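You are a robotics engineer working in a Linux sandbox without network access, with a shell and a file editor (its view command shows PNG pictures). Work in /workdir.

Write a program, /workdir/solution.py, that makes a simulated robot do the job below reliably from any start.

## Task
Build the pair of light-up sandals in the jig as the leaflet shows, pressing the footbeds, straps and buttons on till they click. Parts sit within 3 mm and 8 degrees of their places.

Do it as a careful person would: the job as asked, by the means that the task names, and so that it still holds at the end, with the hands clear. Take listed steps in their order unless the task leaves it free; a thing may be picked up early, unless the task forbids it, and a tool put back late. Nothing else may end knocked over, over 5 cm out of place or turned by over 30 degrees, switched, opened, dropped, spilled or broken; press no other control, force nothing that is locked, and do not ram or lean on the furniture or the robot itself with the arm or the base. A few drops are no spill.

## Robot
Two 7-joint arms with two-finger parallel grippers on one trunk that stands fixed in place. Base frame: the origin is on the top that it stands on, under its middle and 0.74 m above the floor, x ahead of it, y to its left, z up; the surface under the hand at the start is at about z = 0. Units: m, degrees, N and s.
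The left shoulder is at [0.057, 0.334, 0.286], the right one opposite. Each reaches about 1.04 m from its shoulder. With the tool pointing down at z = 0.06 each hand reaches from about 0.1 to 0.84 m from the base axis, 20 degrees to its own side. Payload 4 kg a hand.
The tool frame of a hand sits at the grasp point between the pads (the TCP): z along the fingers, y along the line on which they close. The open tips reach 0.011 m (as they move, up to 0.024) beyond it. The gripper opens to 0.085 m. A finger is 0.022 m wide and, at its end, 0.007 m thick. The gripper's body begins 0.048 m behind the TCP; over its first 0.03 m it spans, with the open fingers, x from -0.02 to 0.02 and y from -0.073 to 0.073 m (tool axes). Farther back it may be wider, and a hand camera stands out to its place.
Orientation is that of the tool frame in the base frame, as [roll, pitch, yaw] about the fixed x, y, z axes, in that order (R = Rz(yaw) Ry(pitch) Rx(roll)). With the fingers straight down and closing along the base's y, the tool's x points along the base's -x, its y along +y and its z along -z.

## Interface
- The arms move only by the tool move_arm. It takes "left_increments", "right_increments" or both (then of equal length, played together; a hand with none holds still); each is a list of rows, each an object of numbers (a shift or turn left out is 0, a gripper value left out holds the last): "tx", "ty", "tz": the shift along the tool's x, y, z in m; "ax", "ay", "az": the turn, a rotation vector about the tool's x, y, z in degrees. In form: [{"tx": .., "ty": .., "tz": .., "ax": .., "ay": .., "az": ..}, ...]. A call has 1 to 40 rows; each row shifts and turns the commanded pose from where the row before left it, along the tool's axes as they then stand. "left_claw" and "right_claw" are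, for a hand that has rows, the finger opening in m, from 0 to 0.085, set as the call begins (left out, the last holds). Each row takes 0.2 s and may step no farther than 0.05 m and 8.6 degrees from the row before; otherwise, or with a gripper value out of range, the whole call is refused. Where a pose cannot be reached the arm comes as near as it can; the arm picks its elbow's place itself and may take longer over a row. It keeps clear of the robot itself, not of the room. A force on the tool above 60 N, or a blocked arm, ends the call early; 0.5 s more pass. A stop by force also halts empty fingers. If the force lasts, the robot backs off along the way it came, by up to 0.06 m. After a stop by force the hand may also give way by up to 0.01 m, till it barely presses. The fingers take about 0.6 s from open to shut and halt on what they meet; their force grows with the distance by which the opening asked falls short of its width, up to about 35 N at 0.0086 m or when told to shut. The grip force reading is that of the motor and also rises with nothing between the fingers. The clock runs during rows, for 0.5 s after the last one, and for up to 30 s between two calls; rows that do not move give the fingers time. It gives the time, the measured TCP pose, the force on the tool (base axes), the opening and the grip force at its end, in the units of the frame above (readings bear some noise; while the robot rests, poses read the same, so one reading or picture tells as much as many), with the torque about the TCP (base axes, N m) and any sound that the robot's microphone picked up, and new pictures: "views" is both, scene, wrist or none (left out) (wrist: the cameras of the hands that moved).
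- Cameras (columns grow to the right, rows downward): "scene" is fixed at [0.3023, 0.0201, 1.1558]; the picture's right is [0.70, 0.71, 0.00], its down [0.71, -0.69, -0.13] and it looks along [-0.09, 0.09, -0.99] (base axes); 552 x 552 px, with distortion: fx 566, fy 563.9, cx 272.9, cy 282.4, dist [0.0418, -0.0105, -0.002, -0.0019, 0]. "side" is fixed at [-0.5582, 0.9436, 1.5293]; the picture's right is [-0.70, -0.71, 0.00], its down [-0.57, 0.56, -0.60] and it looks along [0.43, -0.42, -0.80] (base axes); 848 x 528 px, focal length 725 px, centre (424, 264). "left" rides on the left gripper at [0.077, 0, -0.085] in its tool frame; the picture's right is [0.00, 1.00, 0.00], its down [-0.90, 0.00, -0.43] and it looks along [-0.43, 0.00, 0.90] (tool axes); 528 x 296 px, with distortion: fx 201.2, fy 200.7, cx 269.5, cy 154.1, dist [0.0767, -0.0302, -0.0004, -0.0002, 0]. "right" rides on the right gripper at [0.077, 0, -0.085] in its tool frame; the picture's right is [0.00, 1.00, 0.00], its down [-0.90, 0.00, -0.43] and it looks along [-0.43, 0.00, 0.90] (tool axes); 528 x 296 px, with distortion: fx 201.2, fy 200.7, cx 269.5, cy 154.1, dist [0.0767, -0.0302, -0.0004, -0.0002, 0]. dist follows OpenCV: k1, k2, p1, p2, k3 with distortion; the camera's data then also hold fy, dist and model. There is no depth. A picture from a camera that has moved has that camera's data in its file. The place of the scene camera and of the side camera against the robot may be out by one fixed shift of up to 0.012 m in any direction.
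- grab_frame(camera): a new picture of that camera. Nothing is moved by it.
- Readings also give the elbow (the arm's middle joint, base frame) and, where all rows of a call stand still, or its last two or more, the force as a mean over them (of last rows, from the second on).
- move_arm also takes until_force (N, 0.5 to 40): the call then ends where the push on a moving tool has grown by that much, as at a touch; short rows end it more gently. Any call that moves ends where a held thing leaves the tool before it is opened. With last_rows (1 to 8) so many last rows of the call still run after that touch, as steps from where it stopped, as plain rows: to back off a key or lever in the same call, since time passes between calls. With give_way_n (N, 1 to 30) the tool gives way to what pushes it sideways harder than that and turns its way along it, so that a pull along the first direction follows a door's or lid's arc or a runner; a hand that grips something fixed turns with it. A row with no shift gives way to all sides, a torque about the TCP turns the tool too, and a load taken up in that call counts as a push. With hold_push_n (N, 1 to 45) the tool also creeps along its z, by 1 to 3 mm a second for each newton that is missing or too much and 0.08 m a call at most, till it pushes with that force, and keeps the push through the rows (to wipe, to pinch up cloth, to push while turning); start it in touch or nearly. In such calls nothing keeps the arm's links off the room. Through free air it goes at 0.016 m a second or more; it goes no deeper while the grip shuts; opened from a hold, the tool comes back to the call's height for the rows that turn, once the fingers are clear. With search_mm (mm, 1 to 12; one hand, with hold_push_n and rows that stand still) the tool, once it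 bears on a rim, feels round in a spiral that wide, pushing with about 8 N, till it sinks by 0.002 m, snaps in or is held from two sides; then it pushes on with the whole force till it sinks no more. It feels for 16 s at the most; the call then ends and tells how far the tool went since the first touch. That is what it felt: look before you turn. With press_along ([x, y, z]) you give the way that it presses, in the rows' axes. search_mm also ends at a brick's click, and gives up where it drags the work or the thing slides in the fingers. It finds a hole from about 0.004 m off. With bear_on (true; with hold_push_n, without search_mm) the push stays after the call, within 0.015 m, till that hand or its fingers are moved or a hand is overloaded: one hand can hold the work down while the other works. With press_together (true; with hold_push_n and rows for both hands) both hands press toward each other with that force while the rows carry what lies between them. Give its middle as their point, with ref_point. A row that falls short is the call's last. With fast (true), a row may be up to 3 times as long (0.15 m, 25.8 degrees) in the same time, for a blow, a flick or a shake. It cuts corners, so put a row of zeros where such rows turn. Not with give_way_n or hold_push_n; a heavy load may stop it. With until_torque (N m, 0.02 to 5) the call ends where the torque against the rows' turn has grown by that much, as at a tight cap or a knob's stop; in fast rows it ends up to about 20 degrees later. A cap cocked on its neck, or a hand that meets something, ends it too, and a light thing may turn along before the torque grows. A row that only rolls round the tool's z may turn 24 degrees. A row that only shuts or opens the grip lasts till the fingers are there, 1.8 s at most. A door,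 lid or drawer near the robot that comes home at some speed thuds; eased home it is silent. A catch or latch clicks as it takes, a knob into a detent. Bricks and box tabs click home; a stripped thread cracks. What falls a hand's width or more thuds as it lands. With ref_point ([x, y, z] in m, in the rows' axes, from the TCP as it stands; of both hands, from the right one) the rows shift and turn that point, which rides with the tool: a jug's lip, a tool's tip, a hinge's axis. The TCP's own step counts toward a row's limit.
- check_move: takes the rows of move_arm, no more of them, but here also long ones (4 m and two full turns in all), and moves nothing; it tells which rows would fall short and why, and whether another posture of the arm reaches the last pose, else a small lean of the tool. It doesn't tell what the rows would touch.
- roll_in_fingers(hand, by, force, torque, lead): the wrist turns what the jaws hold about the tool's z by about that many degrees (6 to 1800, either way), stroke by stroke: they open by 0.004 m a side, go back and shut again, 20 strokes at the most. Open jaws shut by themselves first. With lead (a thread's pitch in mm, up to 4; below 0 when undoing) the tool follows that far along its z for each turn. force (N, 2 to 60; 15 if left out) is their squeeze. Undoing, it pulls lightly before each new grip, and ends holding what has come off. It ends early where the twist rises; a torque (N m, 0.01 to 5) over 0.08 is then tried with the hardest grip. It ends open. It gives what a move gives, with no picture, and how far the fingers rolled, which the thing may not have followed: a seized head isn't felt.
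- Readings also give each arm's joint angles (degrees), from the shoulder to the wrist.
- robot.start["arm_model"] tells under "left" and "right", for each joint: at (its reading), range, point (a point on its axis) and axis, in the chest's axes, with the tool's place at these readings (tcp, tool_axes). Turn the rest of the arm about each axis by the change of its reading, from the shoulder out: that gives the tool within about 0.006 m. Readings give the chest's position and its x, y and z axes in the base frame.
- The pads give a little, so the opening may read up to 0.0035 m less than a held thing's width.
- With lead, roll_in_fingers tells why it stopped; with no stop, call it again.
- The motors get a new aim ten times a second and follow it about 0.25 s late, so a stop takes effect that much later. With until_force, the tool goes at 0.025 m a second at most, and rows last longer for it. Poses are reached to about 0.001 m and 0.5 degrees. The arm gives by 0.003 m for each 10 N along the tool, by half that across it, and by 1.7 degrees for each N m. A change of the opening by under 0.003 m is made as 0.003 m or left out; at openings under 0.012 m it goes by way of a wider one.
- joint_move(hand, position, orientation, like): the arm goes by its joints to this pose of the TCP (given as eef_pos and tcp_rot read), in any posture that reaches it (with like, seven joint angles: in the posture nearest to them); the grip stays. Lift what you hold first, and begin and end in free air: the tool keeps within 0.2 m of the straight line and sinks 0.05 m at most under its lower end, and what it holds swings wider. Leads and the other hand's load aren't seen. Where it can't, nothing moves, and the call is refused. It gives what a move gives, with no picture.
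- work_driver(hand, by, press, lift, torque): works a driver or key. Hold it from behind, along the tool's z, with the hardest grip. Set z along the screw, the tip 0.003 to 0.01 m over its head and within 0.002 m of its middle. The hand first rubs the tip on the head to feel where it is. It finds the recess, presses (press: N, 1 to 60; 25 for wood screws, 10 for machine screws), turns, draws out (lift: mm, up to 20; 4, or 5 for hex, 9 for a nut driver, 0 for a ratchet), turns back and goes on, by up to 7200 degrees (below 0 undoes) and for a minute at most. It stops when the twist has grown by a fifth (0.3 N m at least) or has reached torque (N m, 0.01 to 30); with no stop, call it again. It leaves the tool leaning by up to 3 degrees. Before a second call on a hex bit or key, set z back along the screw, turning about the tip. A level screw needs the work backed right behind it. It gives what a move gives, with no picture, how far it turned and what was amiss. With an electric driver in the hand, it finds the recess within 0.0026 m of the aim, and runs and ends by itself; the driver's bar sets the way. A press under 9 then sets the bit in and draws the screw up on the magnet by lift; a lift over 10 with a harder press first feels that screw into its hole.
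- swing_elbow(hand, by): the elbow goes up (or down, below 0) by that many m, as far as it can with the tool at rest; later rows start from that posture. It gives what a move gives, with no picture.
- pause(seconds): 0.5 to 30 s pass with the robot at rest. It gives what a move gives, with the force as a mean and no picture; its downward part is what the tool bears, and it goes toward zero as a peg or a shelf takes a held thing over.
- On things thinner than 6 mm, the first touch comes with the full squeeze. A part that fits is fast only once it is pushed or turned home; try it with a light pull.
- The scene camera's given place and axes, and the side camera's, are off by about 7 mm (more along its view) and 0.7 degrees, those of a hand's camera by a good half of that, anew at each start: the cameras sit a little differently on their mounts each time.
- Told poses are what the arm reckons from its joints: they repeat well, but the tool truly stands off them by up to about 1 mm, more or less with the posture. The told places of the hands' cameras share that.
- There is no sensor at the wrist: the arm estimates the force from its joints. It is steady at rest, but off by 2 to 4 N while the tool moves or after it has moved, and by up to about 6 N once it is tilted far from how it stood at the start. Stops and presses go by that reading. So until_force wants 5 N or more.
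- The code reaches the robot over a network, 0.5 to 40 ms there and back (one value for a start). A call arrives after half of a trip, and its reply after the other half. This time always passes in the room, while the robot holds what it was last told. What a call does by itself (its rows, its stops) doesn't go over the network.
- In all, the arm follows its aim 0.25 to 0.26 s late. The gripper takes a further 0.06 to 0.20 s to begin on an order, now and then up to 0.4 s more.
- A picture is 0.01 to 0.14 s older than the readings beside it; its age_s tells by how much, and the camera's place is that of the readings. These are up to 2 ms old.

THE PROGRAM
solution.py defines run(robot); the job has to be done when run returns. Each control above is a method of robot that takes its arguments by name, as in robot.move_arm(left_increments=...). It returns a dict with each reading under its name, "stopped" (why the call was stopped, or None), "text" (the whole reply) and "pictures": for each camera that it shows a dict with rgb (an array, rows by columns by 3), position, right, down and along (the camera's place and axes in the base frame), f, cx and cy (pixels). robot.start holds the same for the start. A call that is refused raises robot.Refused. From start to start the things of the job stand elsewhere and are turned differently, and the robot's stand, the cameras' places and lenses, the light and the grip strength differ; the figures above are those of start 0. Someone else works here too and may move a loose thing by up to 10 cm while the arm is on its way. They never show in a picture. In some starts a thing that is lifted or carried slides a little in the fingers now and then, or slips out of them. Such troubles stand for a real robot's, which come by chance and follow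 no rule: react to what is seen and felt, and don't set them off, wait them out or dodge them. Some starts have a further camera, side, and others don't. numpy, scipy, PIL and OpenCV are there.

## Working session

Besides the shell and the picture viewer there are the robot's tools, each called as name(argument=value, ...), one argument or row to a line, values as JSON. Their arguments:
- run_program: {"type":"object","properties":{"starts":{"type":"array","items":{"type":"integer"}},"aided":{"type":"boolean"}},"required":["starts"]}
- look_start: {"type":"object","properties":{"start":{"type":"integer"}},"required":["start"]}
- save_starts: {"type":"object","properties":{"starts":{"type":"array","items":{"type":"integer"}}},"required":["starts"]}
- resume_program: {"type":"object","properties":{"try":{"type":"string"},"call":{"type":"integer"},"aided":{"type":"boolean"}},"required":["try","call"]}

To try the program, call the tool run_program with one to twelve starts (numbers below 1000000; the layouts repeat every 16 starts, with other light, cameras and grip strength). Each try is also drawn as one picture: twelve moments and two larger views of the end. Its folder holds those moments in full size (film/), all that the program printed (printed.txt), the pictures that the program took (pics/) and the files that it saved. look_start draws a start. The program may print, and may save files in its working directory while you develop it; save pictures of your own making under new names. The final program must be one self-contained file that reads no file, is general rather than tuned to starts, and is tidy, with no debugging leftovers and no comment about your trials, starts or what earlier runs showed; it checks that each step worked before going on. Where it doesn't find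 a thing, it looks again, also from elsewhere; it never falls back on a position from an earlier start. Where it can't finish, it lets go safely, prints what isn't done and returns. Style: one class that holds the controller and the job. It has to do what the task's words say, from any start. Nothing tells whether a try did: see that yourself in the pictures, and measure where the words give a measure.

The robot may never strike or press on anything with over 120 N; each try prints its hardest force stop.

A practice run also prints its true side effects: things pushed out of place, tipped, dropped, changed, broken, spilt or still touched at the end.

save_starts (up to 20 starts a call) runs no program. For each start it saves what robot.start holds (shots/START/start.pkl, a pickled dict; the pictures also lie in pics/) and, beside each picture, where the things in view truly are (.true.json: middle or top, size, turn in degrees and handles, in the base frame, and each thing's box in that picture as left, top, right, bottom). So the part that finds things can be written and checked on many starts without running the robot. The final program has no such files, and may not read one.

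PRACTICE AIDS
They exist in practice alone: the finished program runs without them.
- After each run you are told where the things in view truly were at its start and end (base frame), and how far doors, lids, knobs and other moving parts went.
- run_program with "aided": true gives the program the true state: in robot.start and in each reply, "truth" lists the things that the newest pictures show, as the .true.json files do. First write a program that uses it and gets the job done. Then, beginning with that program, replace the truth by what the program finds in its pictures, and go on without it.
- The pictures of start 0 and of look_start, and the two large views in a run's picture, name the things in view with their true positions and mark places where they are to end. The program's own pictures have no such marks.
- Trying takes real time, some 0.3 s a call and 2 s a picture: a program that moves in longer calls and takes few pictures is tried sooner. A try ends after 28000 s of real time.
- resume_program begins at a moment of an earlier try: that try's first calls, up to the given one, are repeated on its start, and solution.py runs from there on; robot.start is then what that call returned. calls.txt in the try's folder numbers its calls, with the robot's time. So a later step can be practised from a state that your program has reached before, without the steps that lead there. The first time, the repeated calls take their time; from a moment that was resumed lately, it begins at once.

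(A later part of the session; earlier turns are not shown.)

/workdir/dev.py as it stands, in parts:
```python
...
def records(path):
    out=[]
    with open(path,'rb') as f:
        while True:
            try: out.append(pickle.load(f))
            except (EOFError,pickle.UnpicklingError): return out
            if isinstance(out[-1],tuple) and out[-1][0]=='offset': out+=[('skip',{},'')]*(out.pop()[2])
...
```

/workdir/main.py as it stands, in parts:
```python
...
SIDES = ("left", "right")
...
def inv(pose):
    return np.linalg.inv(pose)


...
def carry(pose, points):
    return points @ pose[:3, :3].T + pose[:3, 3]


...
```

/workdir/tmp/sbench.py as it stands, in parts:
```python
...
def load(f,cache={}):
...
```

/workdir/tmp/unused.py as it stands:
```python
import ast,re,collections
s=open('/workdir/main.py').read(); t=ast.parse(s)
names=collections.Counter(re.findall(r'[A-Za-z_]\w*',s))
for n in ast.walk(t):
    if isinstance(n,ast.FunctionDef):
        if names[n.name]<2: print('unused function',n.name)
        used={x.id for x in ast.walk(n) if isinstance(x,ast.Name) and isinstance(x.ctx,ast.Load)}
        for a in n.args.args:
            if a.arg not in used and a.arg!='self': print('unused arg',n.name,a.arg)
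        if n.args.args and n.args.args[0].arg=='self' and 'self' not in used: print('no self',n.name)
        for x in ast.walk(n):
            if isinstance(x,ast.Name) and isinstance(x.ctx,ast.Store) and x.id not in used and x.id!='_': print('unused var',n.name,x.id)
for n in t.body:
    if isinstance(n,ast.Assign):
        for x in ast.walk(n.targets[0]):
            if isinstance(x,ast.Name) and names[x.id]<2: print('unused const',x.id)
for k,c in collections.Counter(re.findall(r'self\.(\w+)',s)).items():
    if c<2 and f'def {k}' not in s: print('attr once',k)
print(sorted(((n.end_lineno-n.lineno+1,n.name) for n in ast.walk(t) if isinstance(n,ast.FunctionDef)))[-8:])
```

```bash
cd /workdir; ./py st.py 34_142 518 max=100 show='NOTE|DROP|> pick|> place|set_aside|STUDY|drag|> enter'; ./py st.py 34_147 1275 max=60 show='NOTE|DROP|> pick|> place|set_aside|STUDY|drag|> enter'
```

```text
arch shank
519 > pick [221.0 -436.2] 126 worth -0.0
529 grasp r z25.2 w37.4 g 29.3
531 > set_aside
535 put_down r z25.2 w37.4 g 30.0 "row 11 (right hand): force; the commanded pose now lies on the row's 
536       TRUE arch shank [ 335 -221    4] yaw 44 tilt 0
538 > pick [336.0 -219.8] -135 worth 1.0
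547 grasp r z26.9 w12.1 g 30.9
550 > place
551 DROP over
552 drop r z136.6 w15.6 g 0.0 {'heard': 'thud'}
552       TRUE arch shank [269 -39  28] yaw 90 tilt 0
554 NOTE it slipped out of the fingers
570 STUDY [561, 564, 567, 570] [269. -42. 12.] 0.6 [269. -38. 30.] up [0. -0. 1.] yaw -91
573 press_from_above r z56.2 w0.0 g 25.5 "row 9 (right hand): force; the commanded pose now lies on the 
579 > pick [269.2 -37.8] -91 worth 2.0
585 grasp r z50.9 w12.1 g 30.5
587 > set_aside
588       TRUE arch shank [294  17  19] yaw 135 tilt 0
589 NOTE it slipped out of the fingers
604 STUDY [595, 598, 601, 604] [370. -53. 12.] 0.2 [317. 1. 55.] up [0. -0. 1.] yaw 122
617 STUDY [608, 611, 614, 617] [275. 47. 12.] 0.2 [85. 287. 2.] up [-0.0 -0.1 0.9] yaw 115
630 STUDY [621, 624, 627, 630] [115. 152. 12.] 0.4 [98. 165. 2.] up [-0. -0. 1.] yaw -126
630 > pick [98.2 165.2] -126 worth 1.0
630 NOTE no hand can get at it
631 > pick [82.9 173.0] 151 worth 0.6
634 NOTE it isn't where it was
635 > pick [98.2 165.2] -126 worth 1.0
639 pick r z77.7 w17.9 g 0.1 "row 4 (right hand): force; the commanded pose now lies on the row's line, 
639 NOTE the fingers didn't get hold of it
659 STUDY [649, 652, 655, 659] [163. 43. 12.] 0.3 [212. 52. 19.] up [0. -0. 1.] yaw -112
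659 > pick [213.1 56.4] 158 worth 2.0
659 NOTE no hand can get at it
673 STUDY [664, 667, 670, 673] [293. 14. 12.] 0.2 [305. 32. 29.] up [-0. 0. 1.] yaw 97
686 STUDY [677, 680, 683, 686] [312. 18. 12.] 0.2 [314. 22. 27.] up [0. 0. 1.] yaw -38
700 STUDY [690, 693, 696, 700] [303. 296. 12.] 0.1 [259. 301. 13.] up [0. -0. 1.] yaw -77
715 STUDY [706, 709, 712, 715] [273. 46. 12.] 0.1 [305. 24. 24.] up [0. -0. 1.] yaw -10
726 STUDY [719, 721, 723, 726] [31. -33. 12.] 0.3 [36. -52. 7.] up [-0. 0. 1.] yaw 93
742 STUDY [730, 735, 738, 742] [75. 168. 12.] 0.4 [95. 166. 2.] up [-0.2 0. 0.9] yaw 63
742 > pick [95.3 165.7] 63 worth 1.0
747 pick r z74.9 w17.9 g 0.1 "row 5 (right hand): force; the commanded pose now lies on the row's line, 
747 NOTE the fingers didn't get hold of it
764 STUDY [755, 758, 761, 764] [113. 156. 12.] 0.4 [76. 175. -1.] up [-1. 0. 0.] yaw 95
764 > pick [73.6 171.4] 151 worth 2.0
768 pick r z71.0 w44.5 g 0.4 "row 5 (right hand): force; the commanded pose now lies on the row's line, 
768 NOTE the fingers didn't get hold of it
flower button
1276 > pick [379.7 -393.2] 16 worth 0.4
1286 grasp r z27.1 w20.4 g 28.3
1289 > place
1290 DROP over
1293 NOTE it slipped out of the fingers
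1312 STUDY [1303, 1306, 1309, 1312] [255. -110. 12.] 0.5 [245. -109. 42.] up [-0. 0. 1.] yaw 57
1312 > pick [245.0 -109.3] 57 worth 2.0
1312 NOTE no hand can get at it
1330 STUDY [1321, 1324, 1327, 1330] [235. -107. 12.] 0.8 [246. -109. 39.] up [0. 0. 1.] yaw 120
1330 > pick [245.7 -108.9] 120 worth 2.0
1330 NOTE no hand can get at it
1348 STUDY [1339, 1342, 1345, 1348] [241. -106. 12.] 0.8 [246. -109. 39.] up [0. 0. 1.] yaw 180
1348 > pick [245.6 -108.6] 180 worth 2.0
1348 NOTE no hand can get at it
1366 STUDY [1357, 1360, 1363, 1366] [232. -114. 12.] 0.8 [246. -109. 39.] up [-0. 0. 1.] yaw 117
1366 > pick [245.6 -108.8] 117 worth 2.0
1366 NOTE no hand can get at it
1384 STUDY [1375, 1378, 1381, 1384] [258. -112. 12.] 0.8 [246. -109. 39.] up [-0. 0. 1.] yaw 119
1384 > pick [245.5 -109.0] 119 worth 2.0
1384 NOTE no hand can get at it
1402 STUDY [1393, 1396, 1399, 1402] [236. -110. 12.] 0.6 [246. -108. 42.] up [-0. -0. 1.] yaw 180
1402 > pick [245.8 -108.2] 180 worth 2.0
1402 NOTE no hand can get at it
1420 STUDY [1411, 1414, 1417, 1420] [242. -118. 12.] 0.5 [246. -109. 40.] up [-0. -0. -1.] yaw 178
1420 > pick [245.6 -108.8] 178 worth 2.0
1420 NOTE no hand can get at it
1424 NOTE both sandals are built
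```

```bash
cd /workdir && cat tmp/crop.py | head -30; ./py tmp/crop.py 34_142 3 60 664:294,17,19 667:294,17,19 670:294,17,19 673:294,17,19 677:294,17,19 683:294,17,19; cp tmp/a.png tmp/b.png; ./py tmp/crop.py 34_147 3 60 1321:246,-109,39 1324:246,-109,39 1327:246,-109,39 1330:246,-109,39 1339:246,-109,39 1342:246,-109,39
```

```text
"""crop.py RUN zoom half  call:x,y,z ... : zoomed crops around room points (mm)"""
import sys,dev,main,numpy as np,types,cv2,tools,glob,pickle
from main import *
run=sys.argv[1]; zoom=float(sys.argv[2]); half=int(sys.argv[3]); d=dev.rundir(run); L=dev.records(d+'/log.pkl')
c=dev.offline(run,sorted(int(f.split('_')[-1][:-4]) for f in glob.glob(d+'/state_*'))[0]); ims=[]
for a in sys.argv[4:]:
    n,p=a.split(':'); n=int(n); p=np.array(p.split(','),float)/1000
    while L[n][0]!='grab_frame': n+=1
    k=n
    while isinstance(L[k][2],str) or 'left_eef_pos' not in L[k][2]: k-=1
    c.reading=L[k][2]; cam=L[n][1]['camera']; v=c.as_view(cam,L[n][2]['pictures'][cam])
    im=dev.overlay(c,v,[],centre=p,half=half,scale=zoom); cv2.putText(im,str(n),(3,12),0,0.45,(255,255,0)); ims.append(im)
tools.save('a',tools.grid(ims,min(len(ims),int(1300//ims[0].shape[1]))))
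```

View /workdir/tmp/b.png

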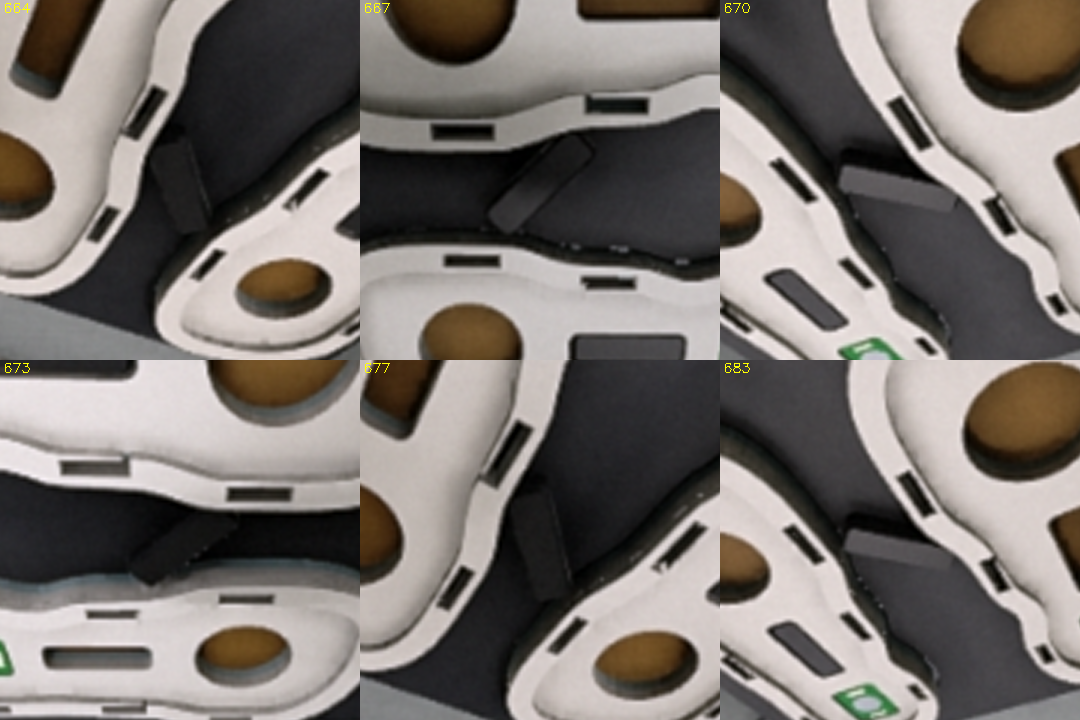

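View /workdir/tmp/a.png

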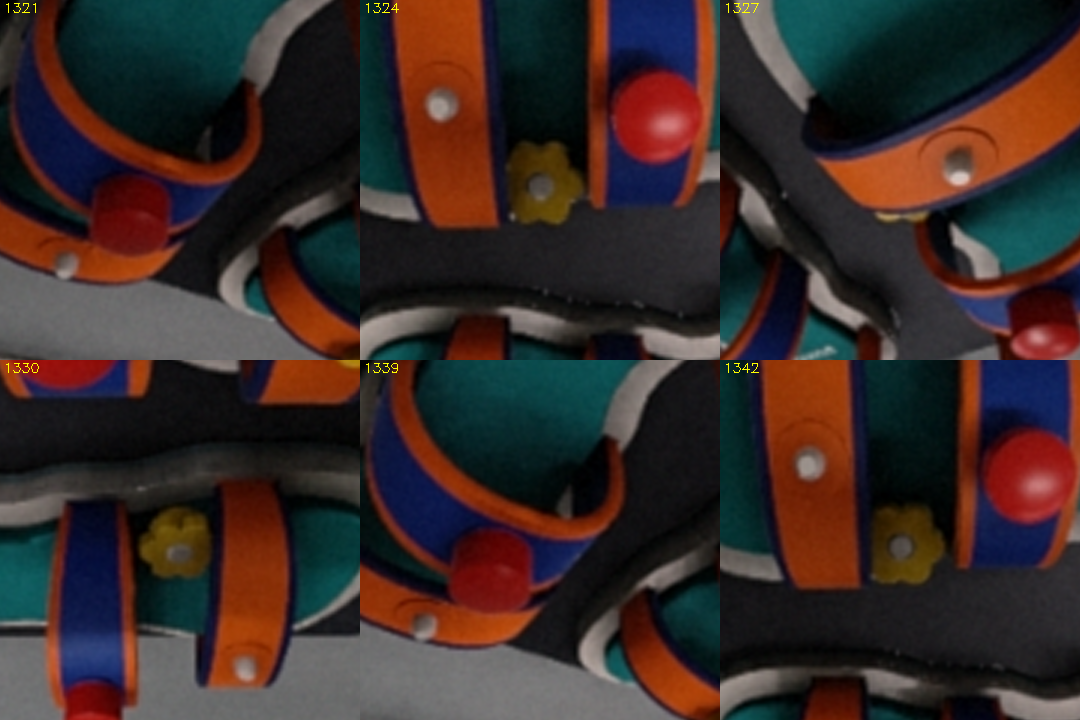

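```bash
cd /workdir && cat > tmp/realdrops.py <<'E'
import re,glob,numpy as np,dev,pickle
from main import *
for d in sorted(glob.glob('/workdir/runs/0[123][0-9]_*')):
    if int(d[14:17])<17: continue
    try: L=open(d+'/out.txt').read().splitlines()
    except: continue
    st=sorted(glob.glob(d+'/state_*.pkl'))
    if not st: continue
    jig=pickle.load(open(st[0],'rb'))['jig']
    name=None; dropn=-99; pick=None; tg=0; ev=None; lastop=''
    for k,l in enumerate(L):
        n=int(l[:4]); t=float(l[5:11]) if l[5:11].strip() else 0
        if '====' in l: name=l.split('==== ')[1]
        if 'DROP' in l: dropn=n
        if '> pick' in l: pick=np.array(l.split('[')[1].split(']')[0].split(),float)/1000
        if ' grasp ' in l: tg=t; ng=n
        if 'NOTE' in l and ('slipped out' in l) and n-dropn>6:
            prev=[x for x in L[k-4:k] if 'feel_load' not in x][-1]
            nxt=next((x for x in L[k:k+60] if 'STUDY' in x),None); pos=None
            if nxt:
                m=re.findall(r'\[([^\]]*)\]',nxt)
                if len(m)>2: pos=carry(inv(jig),np.array(m[2].split(),float)/1000)*1000
            print(d[14:],n,name,'dt %.1f'%(t-tg),'calls',n-ng,'from',(carry(inv(jig),np.r_[pick,0])[:2]*1000).round(),'to',None if pos is None else pos.round(),prev[18:].split()[0:2])
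E
./py tmp/realdrops.py | cut -c1-150
```

```text
017_start12 26 left left outsole dt 4.4 calls 4 from [-193.   26.] to None ['>', 'travel']
017_start12 553 left heel strap dt 8.7 calls 4 from [-515.  -43.] to None ['>', 'travel']
018_start20 69 None dt 1.2 calls 1 from [ 388. -154.] to None ['pick', 'r']
019_start26 404 left arch shank dt 3.5 calls 2 from [-378.   62.] to None ['rise', 'l']
019_start29 240 left arch shank dt 6.0 calls 4 from [-483.   64.] to None ['>', 'travel']
019_start29 315 right arch shank dt 13.6 calls 7 from [ 418. -135.] to None ['put_down', 'r']
019_start29 699 right heel strap dt 6.6 calls 4 from [461.  59.] to None ['>', 'travel']
019_start29 795 left round button dt 14.1 calls 6 from [-258. -250.] to None ['put_down', 'r']
020_start41 237 left arch shank dt 7.4 calls 4 from [-445.    8.] to None ['>', 'travel']
020_start42 119 left light module dt 7.4 calls 3 from [-392. -164.] to None ['>', 'travel']
020_start42 242 left arch shank dt 8.5 calls 4 from [-374.   63.] to None ['>', 'travel']
020_start42 311 right arch shank dt 5.5 calls 4 from [402. -59.] to None ['>', 'travel']
020_start42 351 right arch shank dt 5.2 calls 4 from [-180.    0.] to None ['>', 'travel']
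020_start43 158 right light module dt 5.4 calls 4 from [316. 113.] to None ['>', 'travel']
020_start43 662 right heel strap dt 3.3 calls 2 from [182.  61.] to None ['rise', 'l']
020_start43 828 left flower button dt 9.3 calls 3 from [-548. -193.] to None ['>', 'travel']
020_start43 908 left flower button dt 3.5 calls 2 from [ 461. -115.] to None ['rise', 'r']
020_start45 128 left light module dt 3.0 calls 2 from [-211.   60.] to None ['rise', 'r']
020_start55 97 left left outsole dt 8.3 calls 5 from [-152.   31.] to None ['put_down', 'r']
020_start55 840 left flower button dt 14.9 calls 7 from [-320. -245.] to None ['put_down', 'r']
025_start47 2213 right heel strap dt 7.5 calls 4 from [395.  -2.] to None ['>', 'travel']
025_start47 2594 right flower button dt 2.4 calls 2 from [210. 120.] to None ['rise', 'l']
025_start50 835 right right footbed dt 3.5 calls 2 from [53.  1.] to None ['rise', 'l']
025_start50 852 right right footbed dt 1.4 calls 1 from [54. -0.] to None ['pick', 'r']
025_start54 110 right right outsole dt 1.6 calls 1 from [188. -64.] to None ['pick', 'l']
025_start54 701 left toe strap dt 1.8 calls 1 from [-240.   24.] to None ['pick', 'r']
025_start58 145 right right outsole dt 1.6 calls 1 from [-180.   -1.] to None ['pick', 'r']
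025_start58 579 left left footbed dt 10.3 calls 5 from [-53.   1.] to None ['put_down', 'l']
025_start58 833 right right footbed dt 1.1 calls 1 from [54.  2.] to None ['pick', 'l']
025_start58 850 right right footbed dt 1.4 calls 1 from [54.  0.] to None ['pick', 'l']
025_start58 868 right right footbed dt 1.3 calls 1 from [53.  1.] to None ['pick', 'r']
025_start58 885 right right footbed dt 1.1 calls 1 from [53.  1.] to None ['pick', 'r']
025_start58 906 right right footbed dt 1.0 calls 1 from [54.  2.] to None ['pick', 'l']
025_start58 1562 left round button dt 3.4 calls 2 from [-12. 155.] to None ['rise', 'l']
025_start61 524 right arch shank dt 5.1 calls 4 from [-210.   60.] to None ['>', 'travel']
025_start61 1043 right toe strap dt 2.1 calls 2 from [305. 182.] to None ['rise', 'r']
025_start61 1524 left round button dt 2.9 calls 2 from [-264.   84.] to None ['rise', 'r']
025_start65 289 right light module dt 3.1 calls 2 from [210. 120.] to None ['rise', 'l']
025_start65 314 right light module dt 18.3 calls 7 from [208. 128.] to None ['put_down', 'l']
025_start65 339 right light module dt 4.8 calls 4 from [175. 120.] to None ['>', 'travel']
025_start65 488 left arch shank dt 8.6 calls 3 from [-46.  -5.] to None ['>', 'travel']
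025_start65 532 left arch shank dt 6.7 calls 4 from [240. 150.] to None ['>', 'travel']
025_start65 1031 right toe strap dt 16.3 calls 7 from [566. -90.] to None ['put_down', 'l']
027_start105 58 left left outsole dt 4.4 calls 3 from [-163.  -15.] to [-179.   -7.    6.] ['rise', 'l']
027_start105 83 left left outsole dt 6.9 calls 5 from [-179.   -7.] to [-81.   3.  21.] ['>', 'travel']
027_start105 440 left ball cushion dt 4.9 calls 3 from [-548.  149.] to [-548.  183.    4.] ['rise', 'l']
027_start105 520 right ball cushion dt 4.4 calls 3 from [-210.   60.] to [-204.   19.    5.] ['rise', 'l']
027_start105 956 right heel strap dt 12.0 calls 5 from [297. 175.] to [-414.  267.   18.] ['>', 'travel']
027_start107 54 left left outsole dt 5.3 calls 3 from [-182.  -39.] to [-175.  -36.    7.] ['rise', 'r']
027_start107 186 right light module dt 8.5 calls 5 from [319. 114.] to [103. -44.  18.] ['>', 'travel']
027_start107 247 right light module dt 4.3 calls 3 from [-241.  120.] to [-201.   81.    4.] ['rise', 'l']
027_start107 391 left ball cushion dt 4.4 calls 3 from [-180.   60.] to [-132.   62.    3.] ['rise', 'l']
027_start107 454 right ball cushion dt 7.8 calls 5 from [506.  50.] to [262.  43.  13.] ['>', 'travel']
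027_start109 139 left light module dt 13.2 calls 7 from [-210.   60.] to [-58. -55.  27.] ['align', 'l']
027_start109 196 left light module dt 10.2 calls 4 from [-214.   61.] to [-467.  184.   10.] ['>', 'travel']
027_start109 299 left light module dt 14.5 calls 5 from [-180.   87.] to [-280.  -81.    5.] ['>', 'travel']
027_start109 801 left heel strap dt 7.2 calls 5 from [-325.  233.] to [-318.  258.   20.] ['>', 'travel']
027_start110 817 left round button dt 7.2 calls 5 from [-287.  154.] to [-128.   54.    6.] ['>', 'travel']
027_start111 221 right light module dt 10.2 calls 5 from [180.  60.] to [ -7. -37.  20.] ['>', 'travel']
027_start111 313 left arch shank dt 9.1 calls 4 from [-453.  -62.] to [-441.   13.    4.] ['>', 'travel']
027_start111 496 right arch shank dt 24.8 calls 8 from [186.   0.] to [ 199. -131.    4.] ['put_down', 'l']
027_start97 244 left arch shank dt 9.4 calls 5 from [-504.  -25.] to [-82.  15.  33.] ['>', 'travel']
027_start98 59 left left outsole dt 7.2 calls 5 from [-171.  -56.] to [-197.   29.   25.] ['>', 'travel']
029_start125 904 right toe strap dt 22.1 calls 7 from [-228.   45.] to [-179.  154.   23.] ['put_down', 'r']
029_start125 968 right toe strap dt 12.8 calls 5 from [-270.   31.] to [-381.  -49.   11.] ['>', 'travel']
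029_start125 1338 right heel strap dt 8.7 calls 5 from [460.  58.] to [270. 119.  18.] ['>', 'travel']
029_start126 201 left arch shank dt 7.7 calls 5 from [-454.    2.] to [-247.   31.    5.] ['>', 'travel']
029_start128 109 right right outsole dt 5.5 calls 3 from [180.  90.] to [183.  92.   7.] ['rise', 'r']
029_start128 305 left arch shank dt 4.2 calls 3 from [180. 150.] to [181. 149.   5.] ['rise', 'r']
029_start128 1619 left flower button dt 16.3 calls 11 from [180. 150.] to None ['>', 'travel']
029_start130 149 left light module dt 11.1 calls 8 from [210.  60.] to [-54. -55.  19.] ['align', 'l']
029_start130 435 left ball cushion dt 4.1 calls 3 from [-496. -215.] to [-498. -214.    5.] ['rise', 'l']
029_start130 845 right instep strap dt 14.2 calls 5 from [293.  60.] to [216. 134.  10.] ['>', 'travel']
029_start133 140 left light module dt 7.6 calls 5 from [-180.    0.] to [-170.  -85.    4.] ['>', 'travel']
034_start141 1197 left round button dt 13.1 calls 5 from [-255. -272.] to [-346. -138.    4.] ['>', 'travel']
034_start141 1444 right flower button dt 7.9 calls 4 from [535. 147.] to [398. 293.   6.] ['>', 'travel']
034_start142 119 right right outsole dt 7.0 calls 5 from [192. -10.] to [-64.  -2.  36.] ['>', 'travel']
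034_start142 222 right right outsole dt 15.3 calls 6 from [145.  82.] to [180.  30.   7.] ['put_down', 'r']
034_start142 358 left light module dt 9.2 calls 4 from [-56. -61.] to [ -55. -194.   13.] ['>', 'travel']
034_start142 385 left light module dt 10.5 calls 5 from [ -55. -198.] to [-165.  -91.    5.] ['>', 'travel']
034_start142 589 right arch shank dt 9.1 calls 4 from [58. -7.] to [19. 41. 55.] ['>', 'travel']
034_start142 784 left ball cushion dt 8.7 calls 4 from [-322. -119.] to [-325.  -93.    6.] ['>', 'travel']
034_start142 1309 right instep strap dt 12.1 calls 4 from [364. -40.] to [246.  42.  10.] ['>', 'travel']
034_start142 1333 right instep strap dt 13.7 calls 5 from [269.  60.] to [ 435. -104.   11.] ['>', 'travel']
034_start143 254 left light module dt 10.9 calls 5 from [180.  60.] to [-45. -49.  29.] ['>', 'travel']
034_start143 314 left light module dt 8.3 calls 5 from [270. 180.] to [158. 205.   2.] ['>', 'travel']
034_start143 521 left arch shank dt 12.7 calls 5 from [-453.  -63.] to [ 69. 135.   2.] ['>', 'travel']
034_start143 1377 right round button dt 7.2 calls 5 from [301. 107.] to [176.  68.   3.] ['>', 'travel']
034_start143 1510 right flower button dt 8.6 calls 4 from [162. 106.] to [385. 123.   5.] ['>', 'travel']
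034_start147 509 left left footbed dt 2.8 calls 2 from [-59.  -5.] to [-62.   1.  33.] ['pick', 'l']
```

```bash
cd /workdir && cat > tmp/onplate.py <<'E'
import re,glob,numpy as np,dev,pickle,sys
from main import *
from multiprocessing import Pool
def one(d):
    st=sorted(glob.glob(d+'/state_*.pkl'))
    if not st: return []
    try: jig=pickle.load(open(st[0],'rb'))['jig']; L=dev.records(d+'/log.pkl')
    except Exception as e: return []
    out={}; last=None
    for i,(n,k,o) in enumerate(L):
        if isinstance(o,str): continue
        if 'left_eef_pos' in o: last=o
        for t in o.get('truth') or []:
            if 'shank' in t['name']:
                p=carry(inv(jig),np.array(t['centre']))*1000
                if abs(p[:2]).max()<125 and 10<p[2]<40 and not(abs(abs(p[0])-53.4)<3 and abs(p[1]+11)<4) and min(np.linalg.norm(np.array(last[h+'_eef_pos'])-t['centre']) for h in SIDES)>0.05:
                    key=tuple((p/4).round()); out.setdefault(key,[d[14:],i,i,p.round(),t['centre'],t['yaw'],t['tilt']])[2]=i
    return list(out.values())
if __name__=='__main__':
    for r in Pool(4).map(one,[d for d in sorted(glob.glob('/workdir/runs/0[123][0-9]_*')) if int(d[14:17])>=17]):
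        for x in r:
            if x[2]-x[1]>5: print(*x)
E
./py tmp/onplate.py; nproc; du -sh runs
```

```text
017_start8 135 284 [-65.   0.  28.] [0.277, 0.135, 0.028] 96.0 0
017_start8 324 437 [-68.   0.  28.] [0.277, 0.138, 0.028] 91.0 0
020_start41 237 252 [-65.  -8.  28.] [0.22, -0.115, 0.028] -89.0 0
020_start41 258 270 [-65. -14.  28.] [0.214, -0.115, 0.028] -90.0 0
025_start51 405 442 [51.  7. 29.] [0.233, -0.132, 0.029] 98.0 20
025_start52 722 1073 [111.   3.  24.] [0.279, -0.141, 0.024] 55.0 13
025_start52 1029 2035 [114.   3.  24.] [0.279, -0.144, 0.024] 58.0 13
025_start65 466 481 [-46.  -5.  28.] [0.271, 0.116, 0.028] 91.0 0
027_start97 243 261 [-82.  15.  32.] [0.291, 0.153, 0.032] 102.0 0
034_start142 552 572 [59. -7. 28.] [0.269, -0.039, 0.028] 90.0 0
034_start142 588 1787 [ 3. 18. 19.] [0.294, 0.017, 0.019] 135.0 0
2
14G	runs
```

```bash
cd /workdir && ls && wc -l src/*.py main.py && awk 'length>120' src/*.py; python3 tmp/unused.py; cat build.py
```

```text
__pycache__
build.py
collect.py
dev.py
ed.py
fv.py
harness.py
main.py
main_028.py
old
pics
py
rect.py
rl.py
runs
shots
sim.py
so.py
solution.py
src
st.py
start0
t3.py
t4.py
t6.py
t7.py
t8.py
t9.py
tmp
tools.py
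wrap_drop.py
wrap_drop2.py
wrap_normal.py
wrap_resume.py
   432 src/1_head.py
    30 src/2_class.py
   280 src/3_motion.py
   203 src/4_vision.py
   472 src/5_find.py
   394 src/6_pick.py
   203 src/7_place.py
     4 src/9_end.py
  2018 main.py
  4036 total
unused function run
unused function __init__
[(27, 'approach'), (27, 'set_aside'), (28, '__init__'), (35, 'fetching_holds'), (35, 'match'), (36, 'outline'), (40, 'route'), (54, 'part_kinds')]
import glob
open('/workdir/main.py','w').write(''.join(open(f).read() for f in sorted(glob.glob('/workdir/src/*.py'))).rstrip()+'\n')
```

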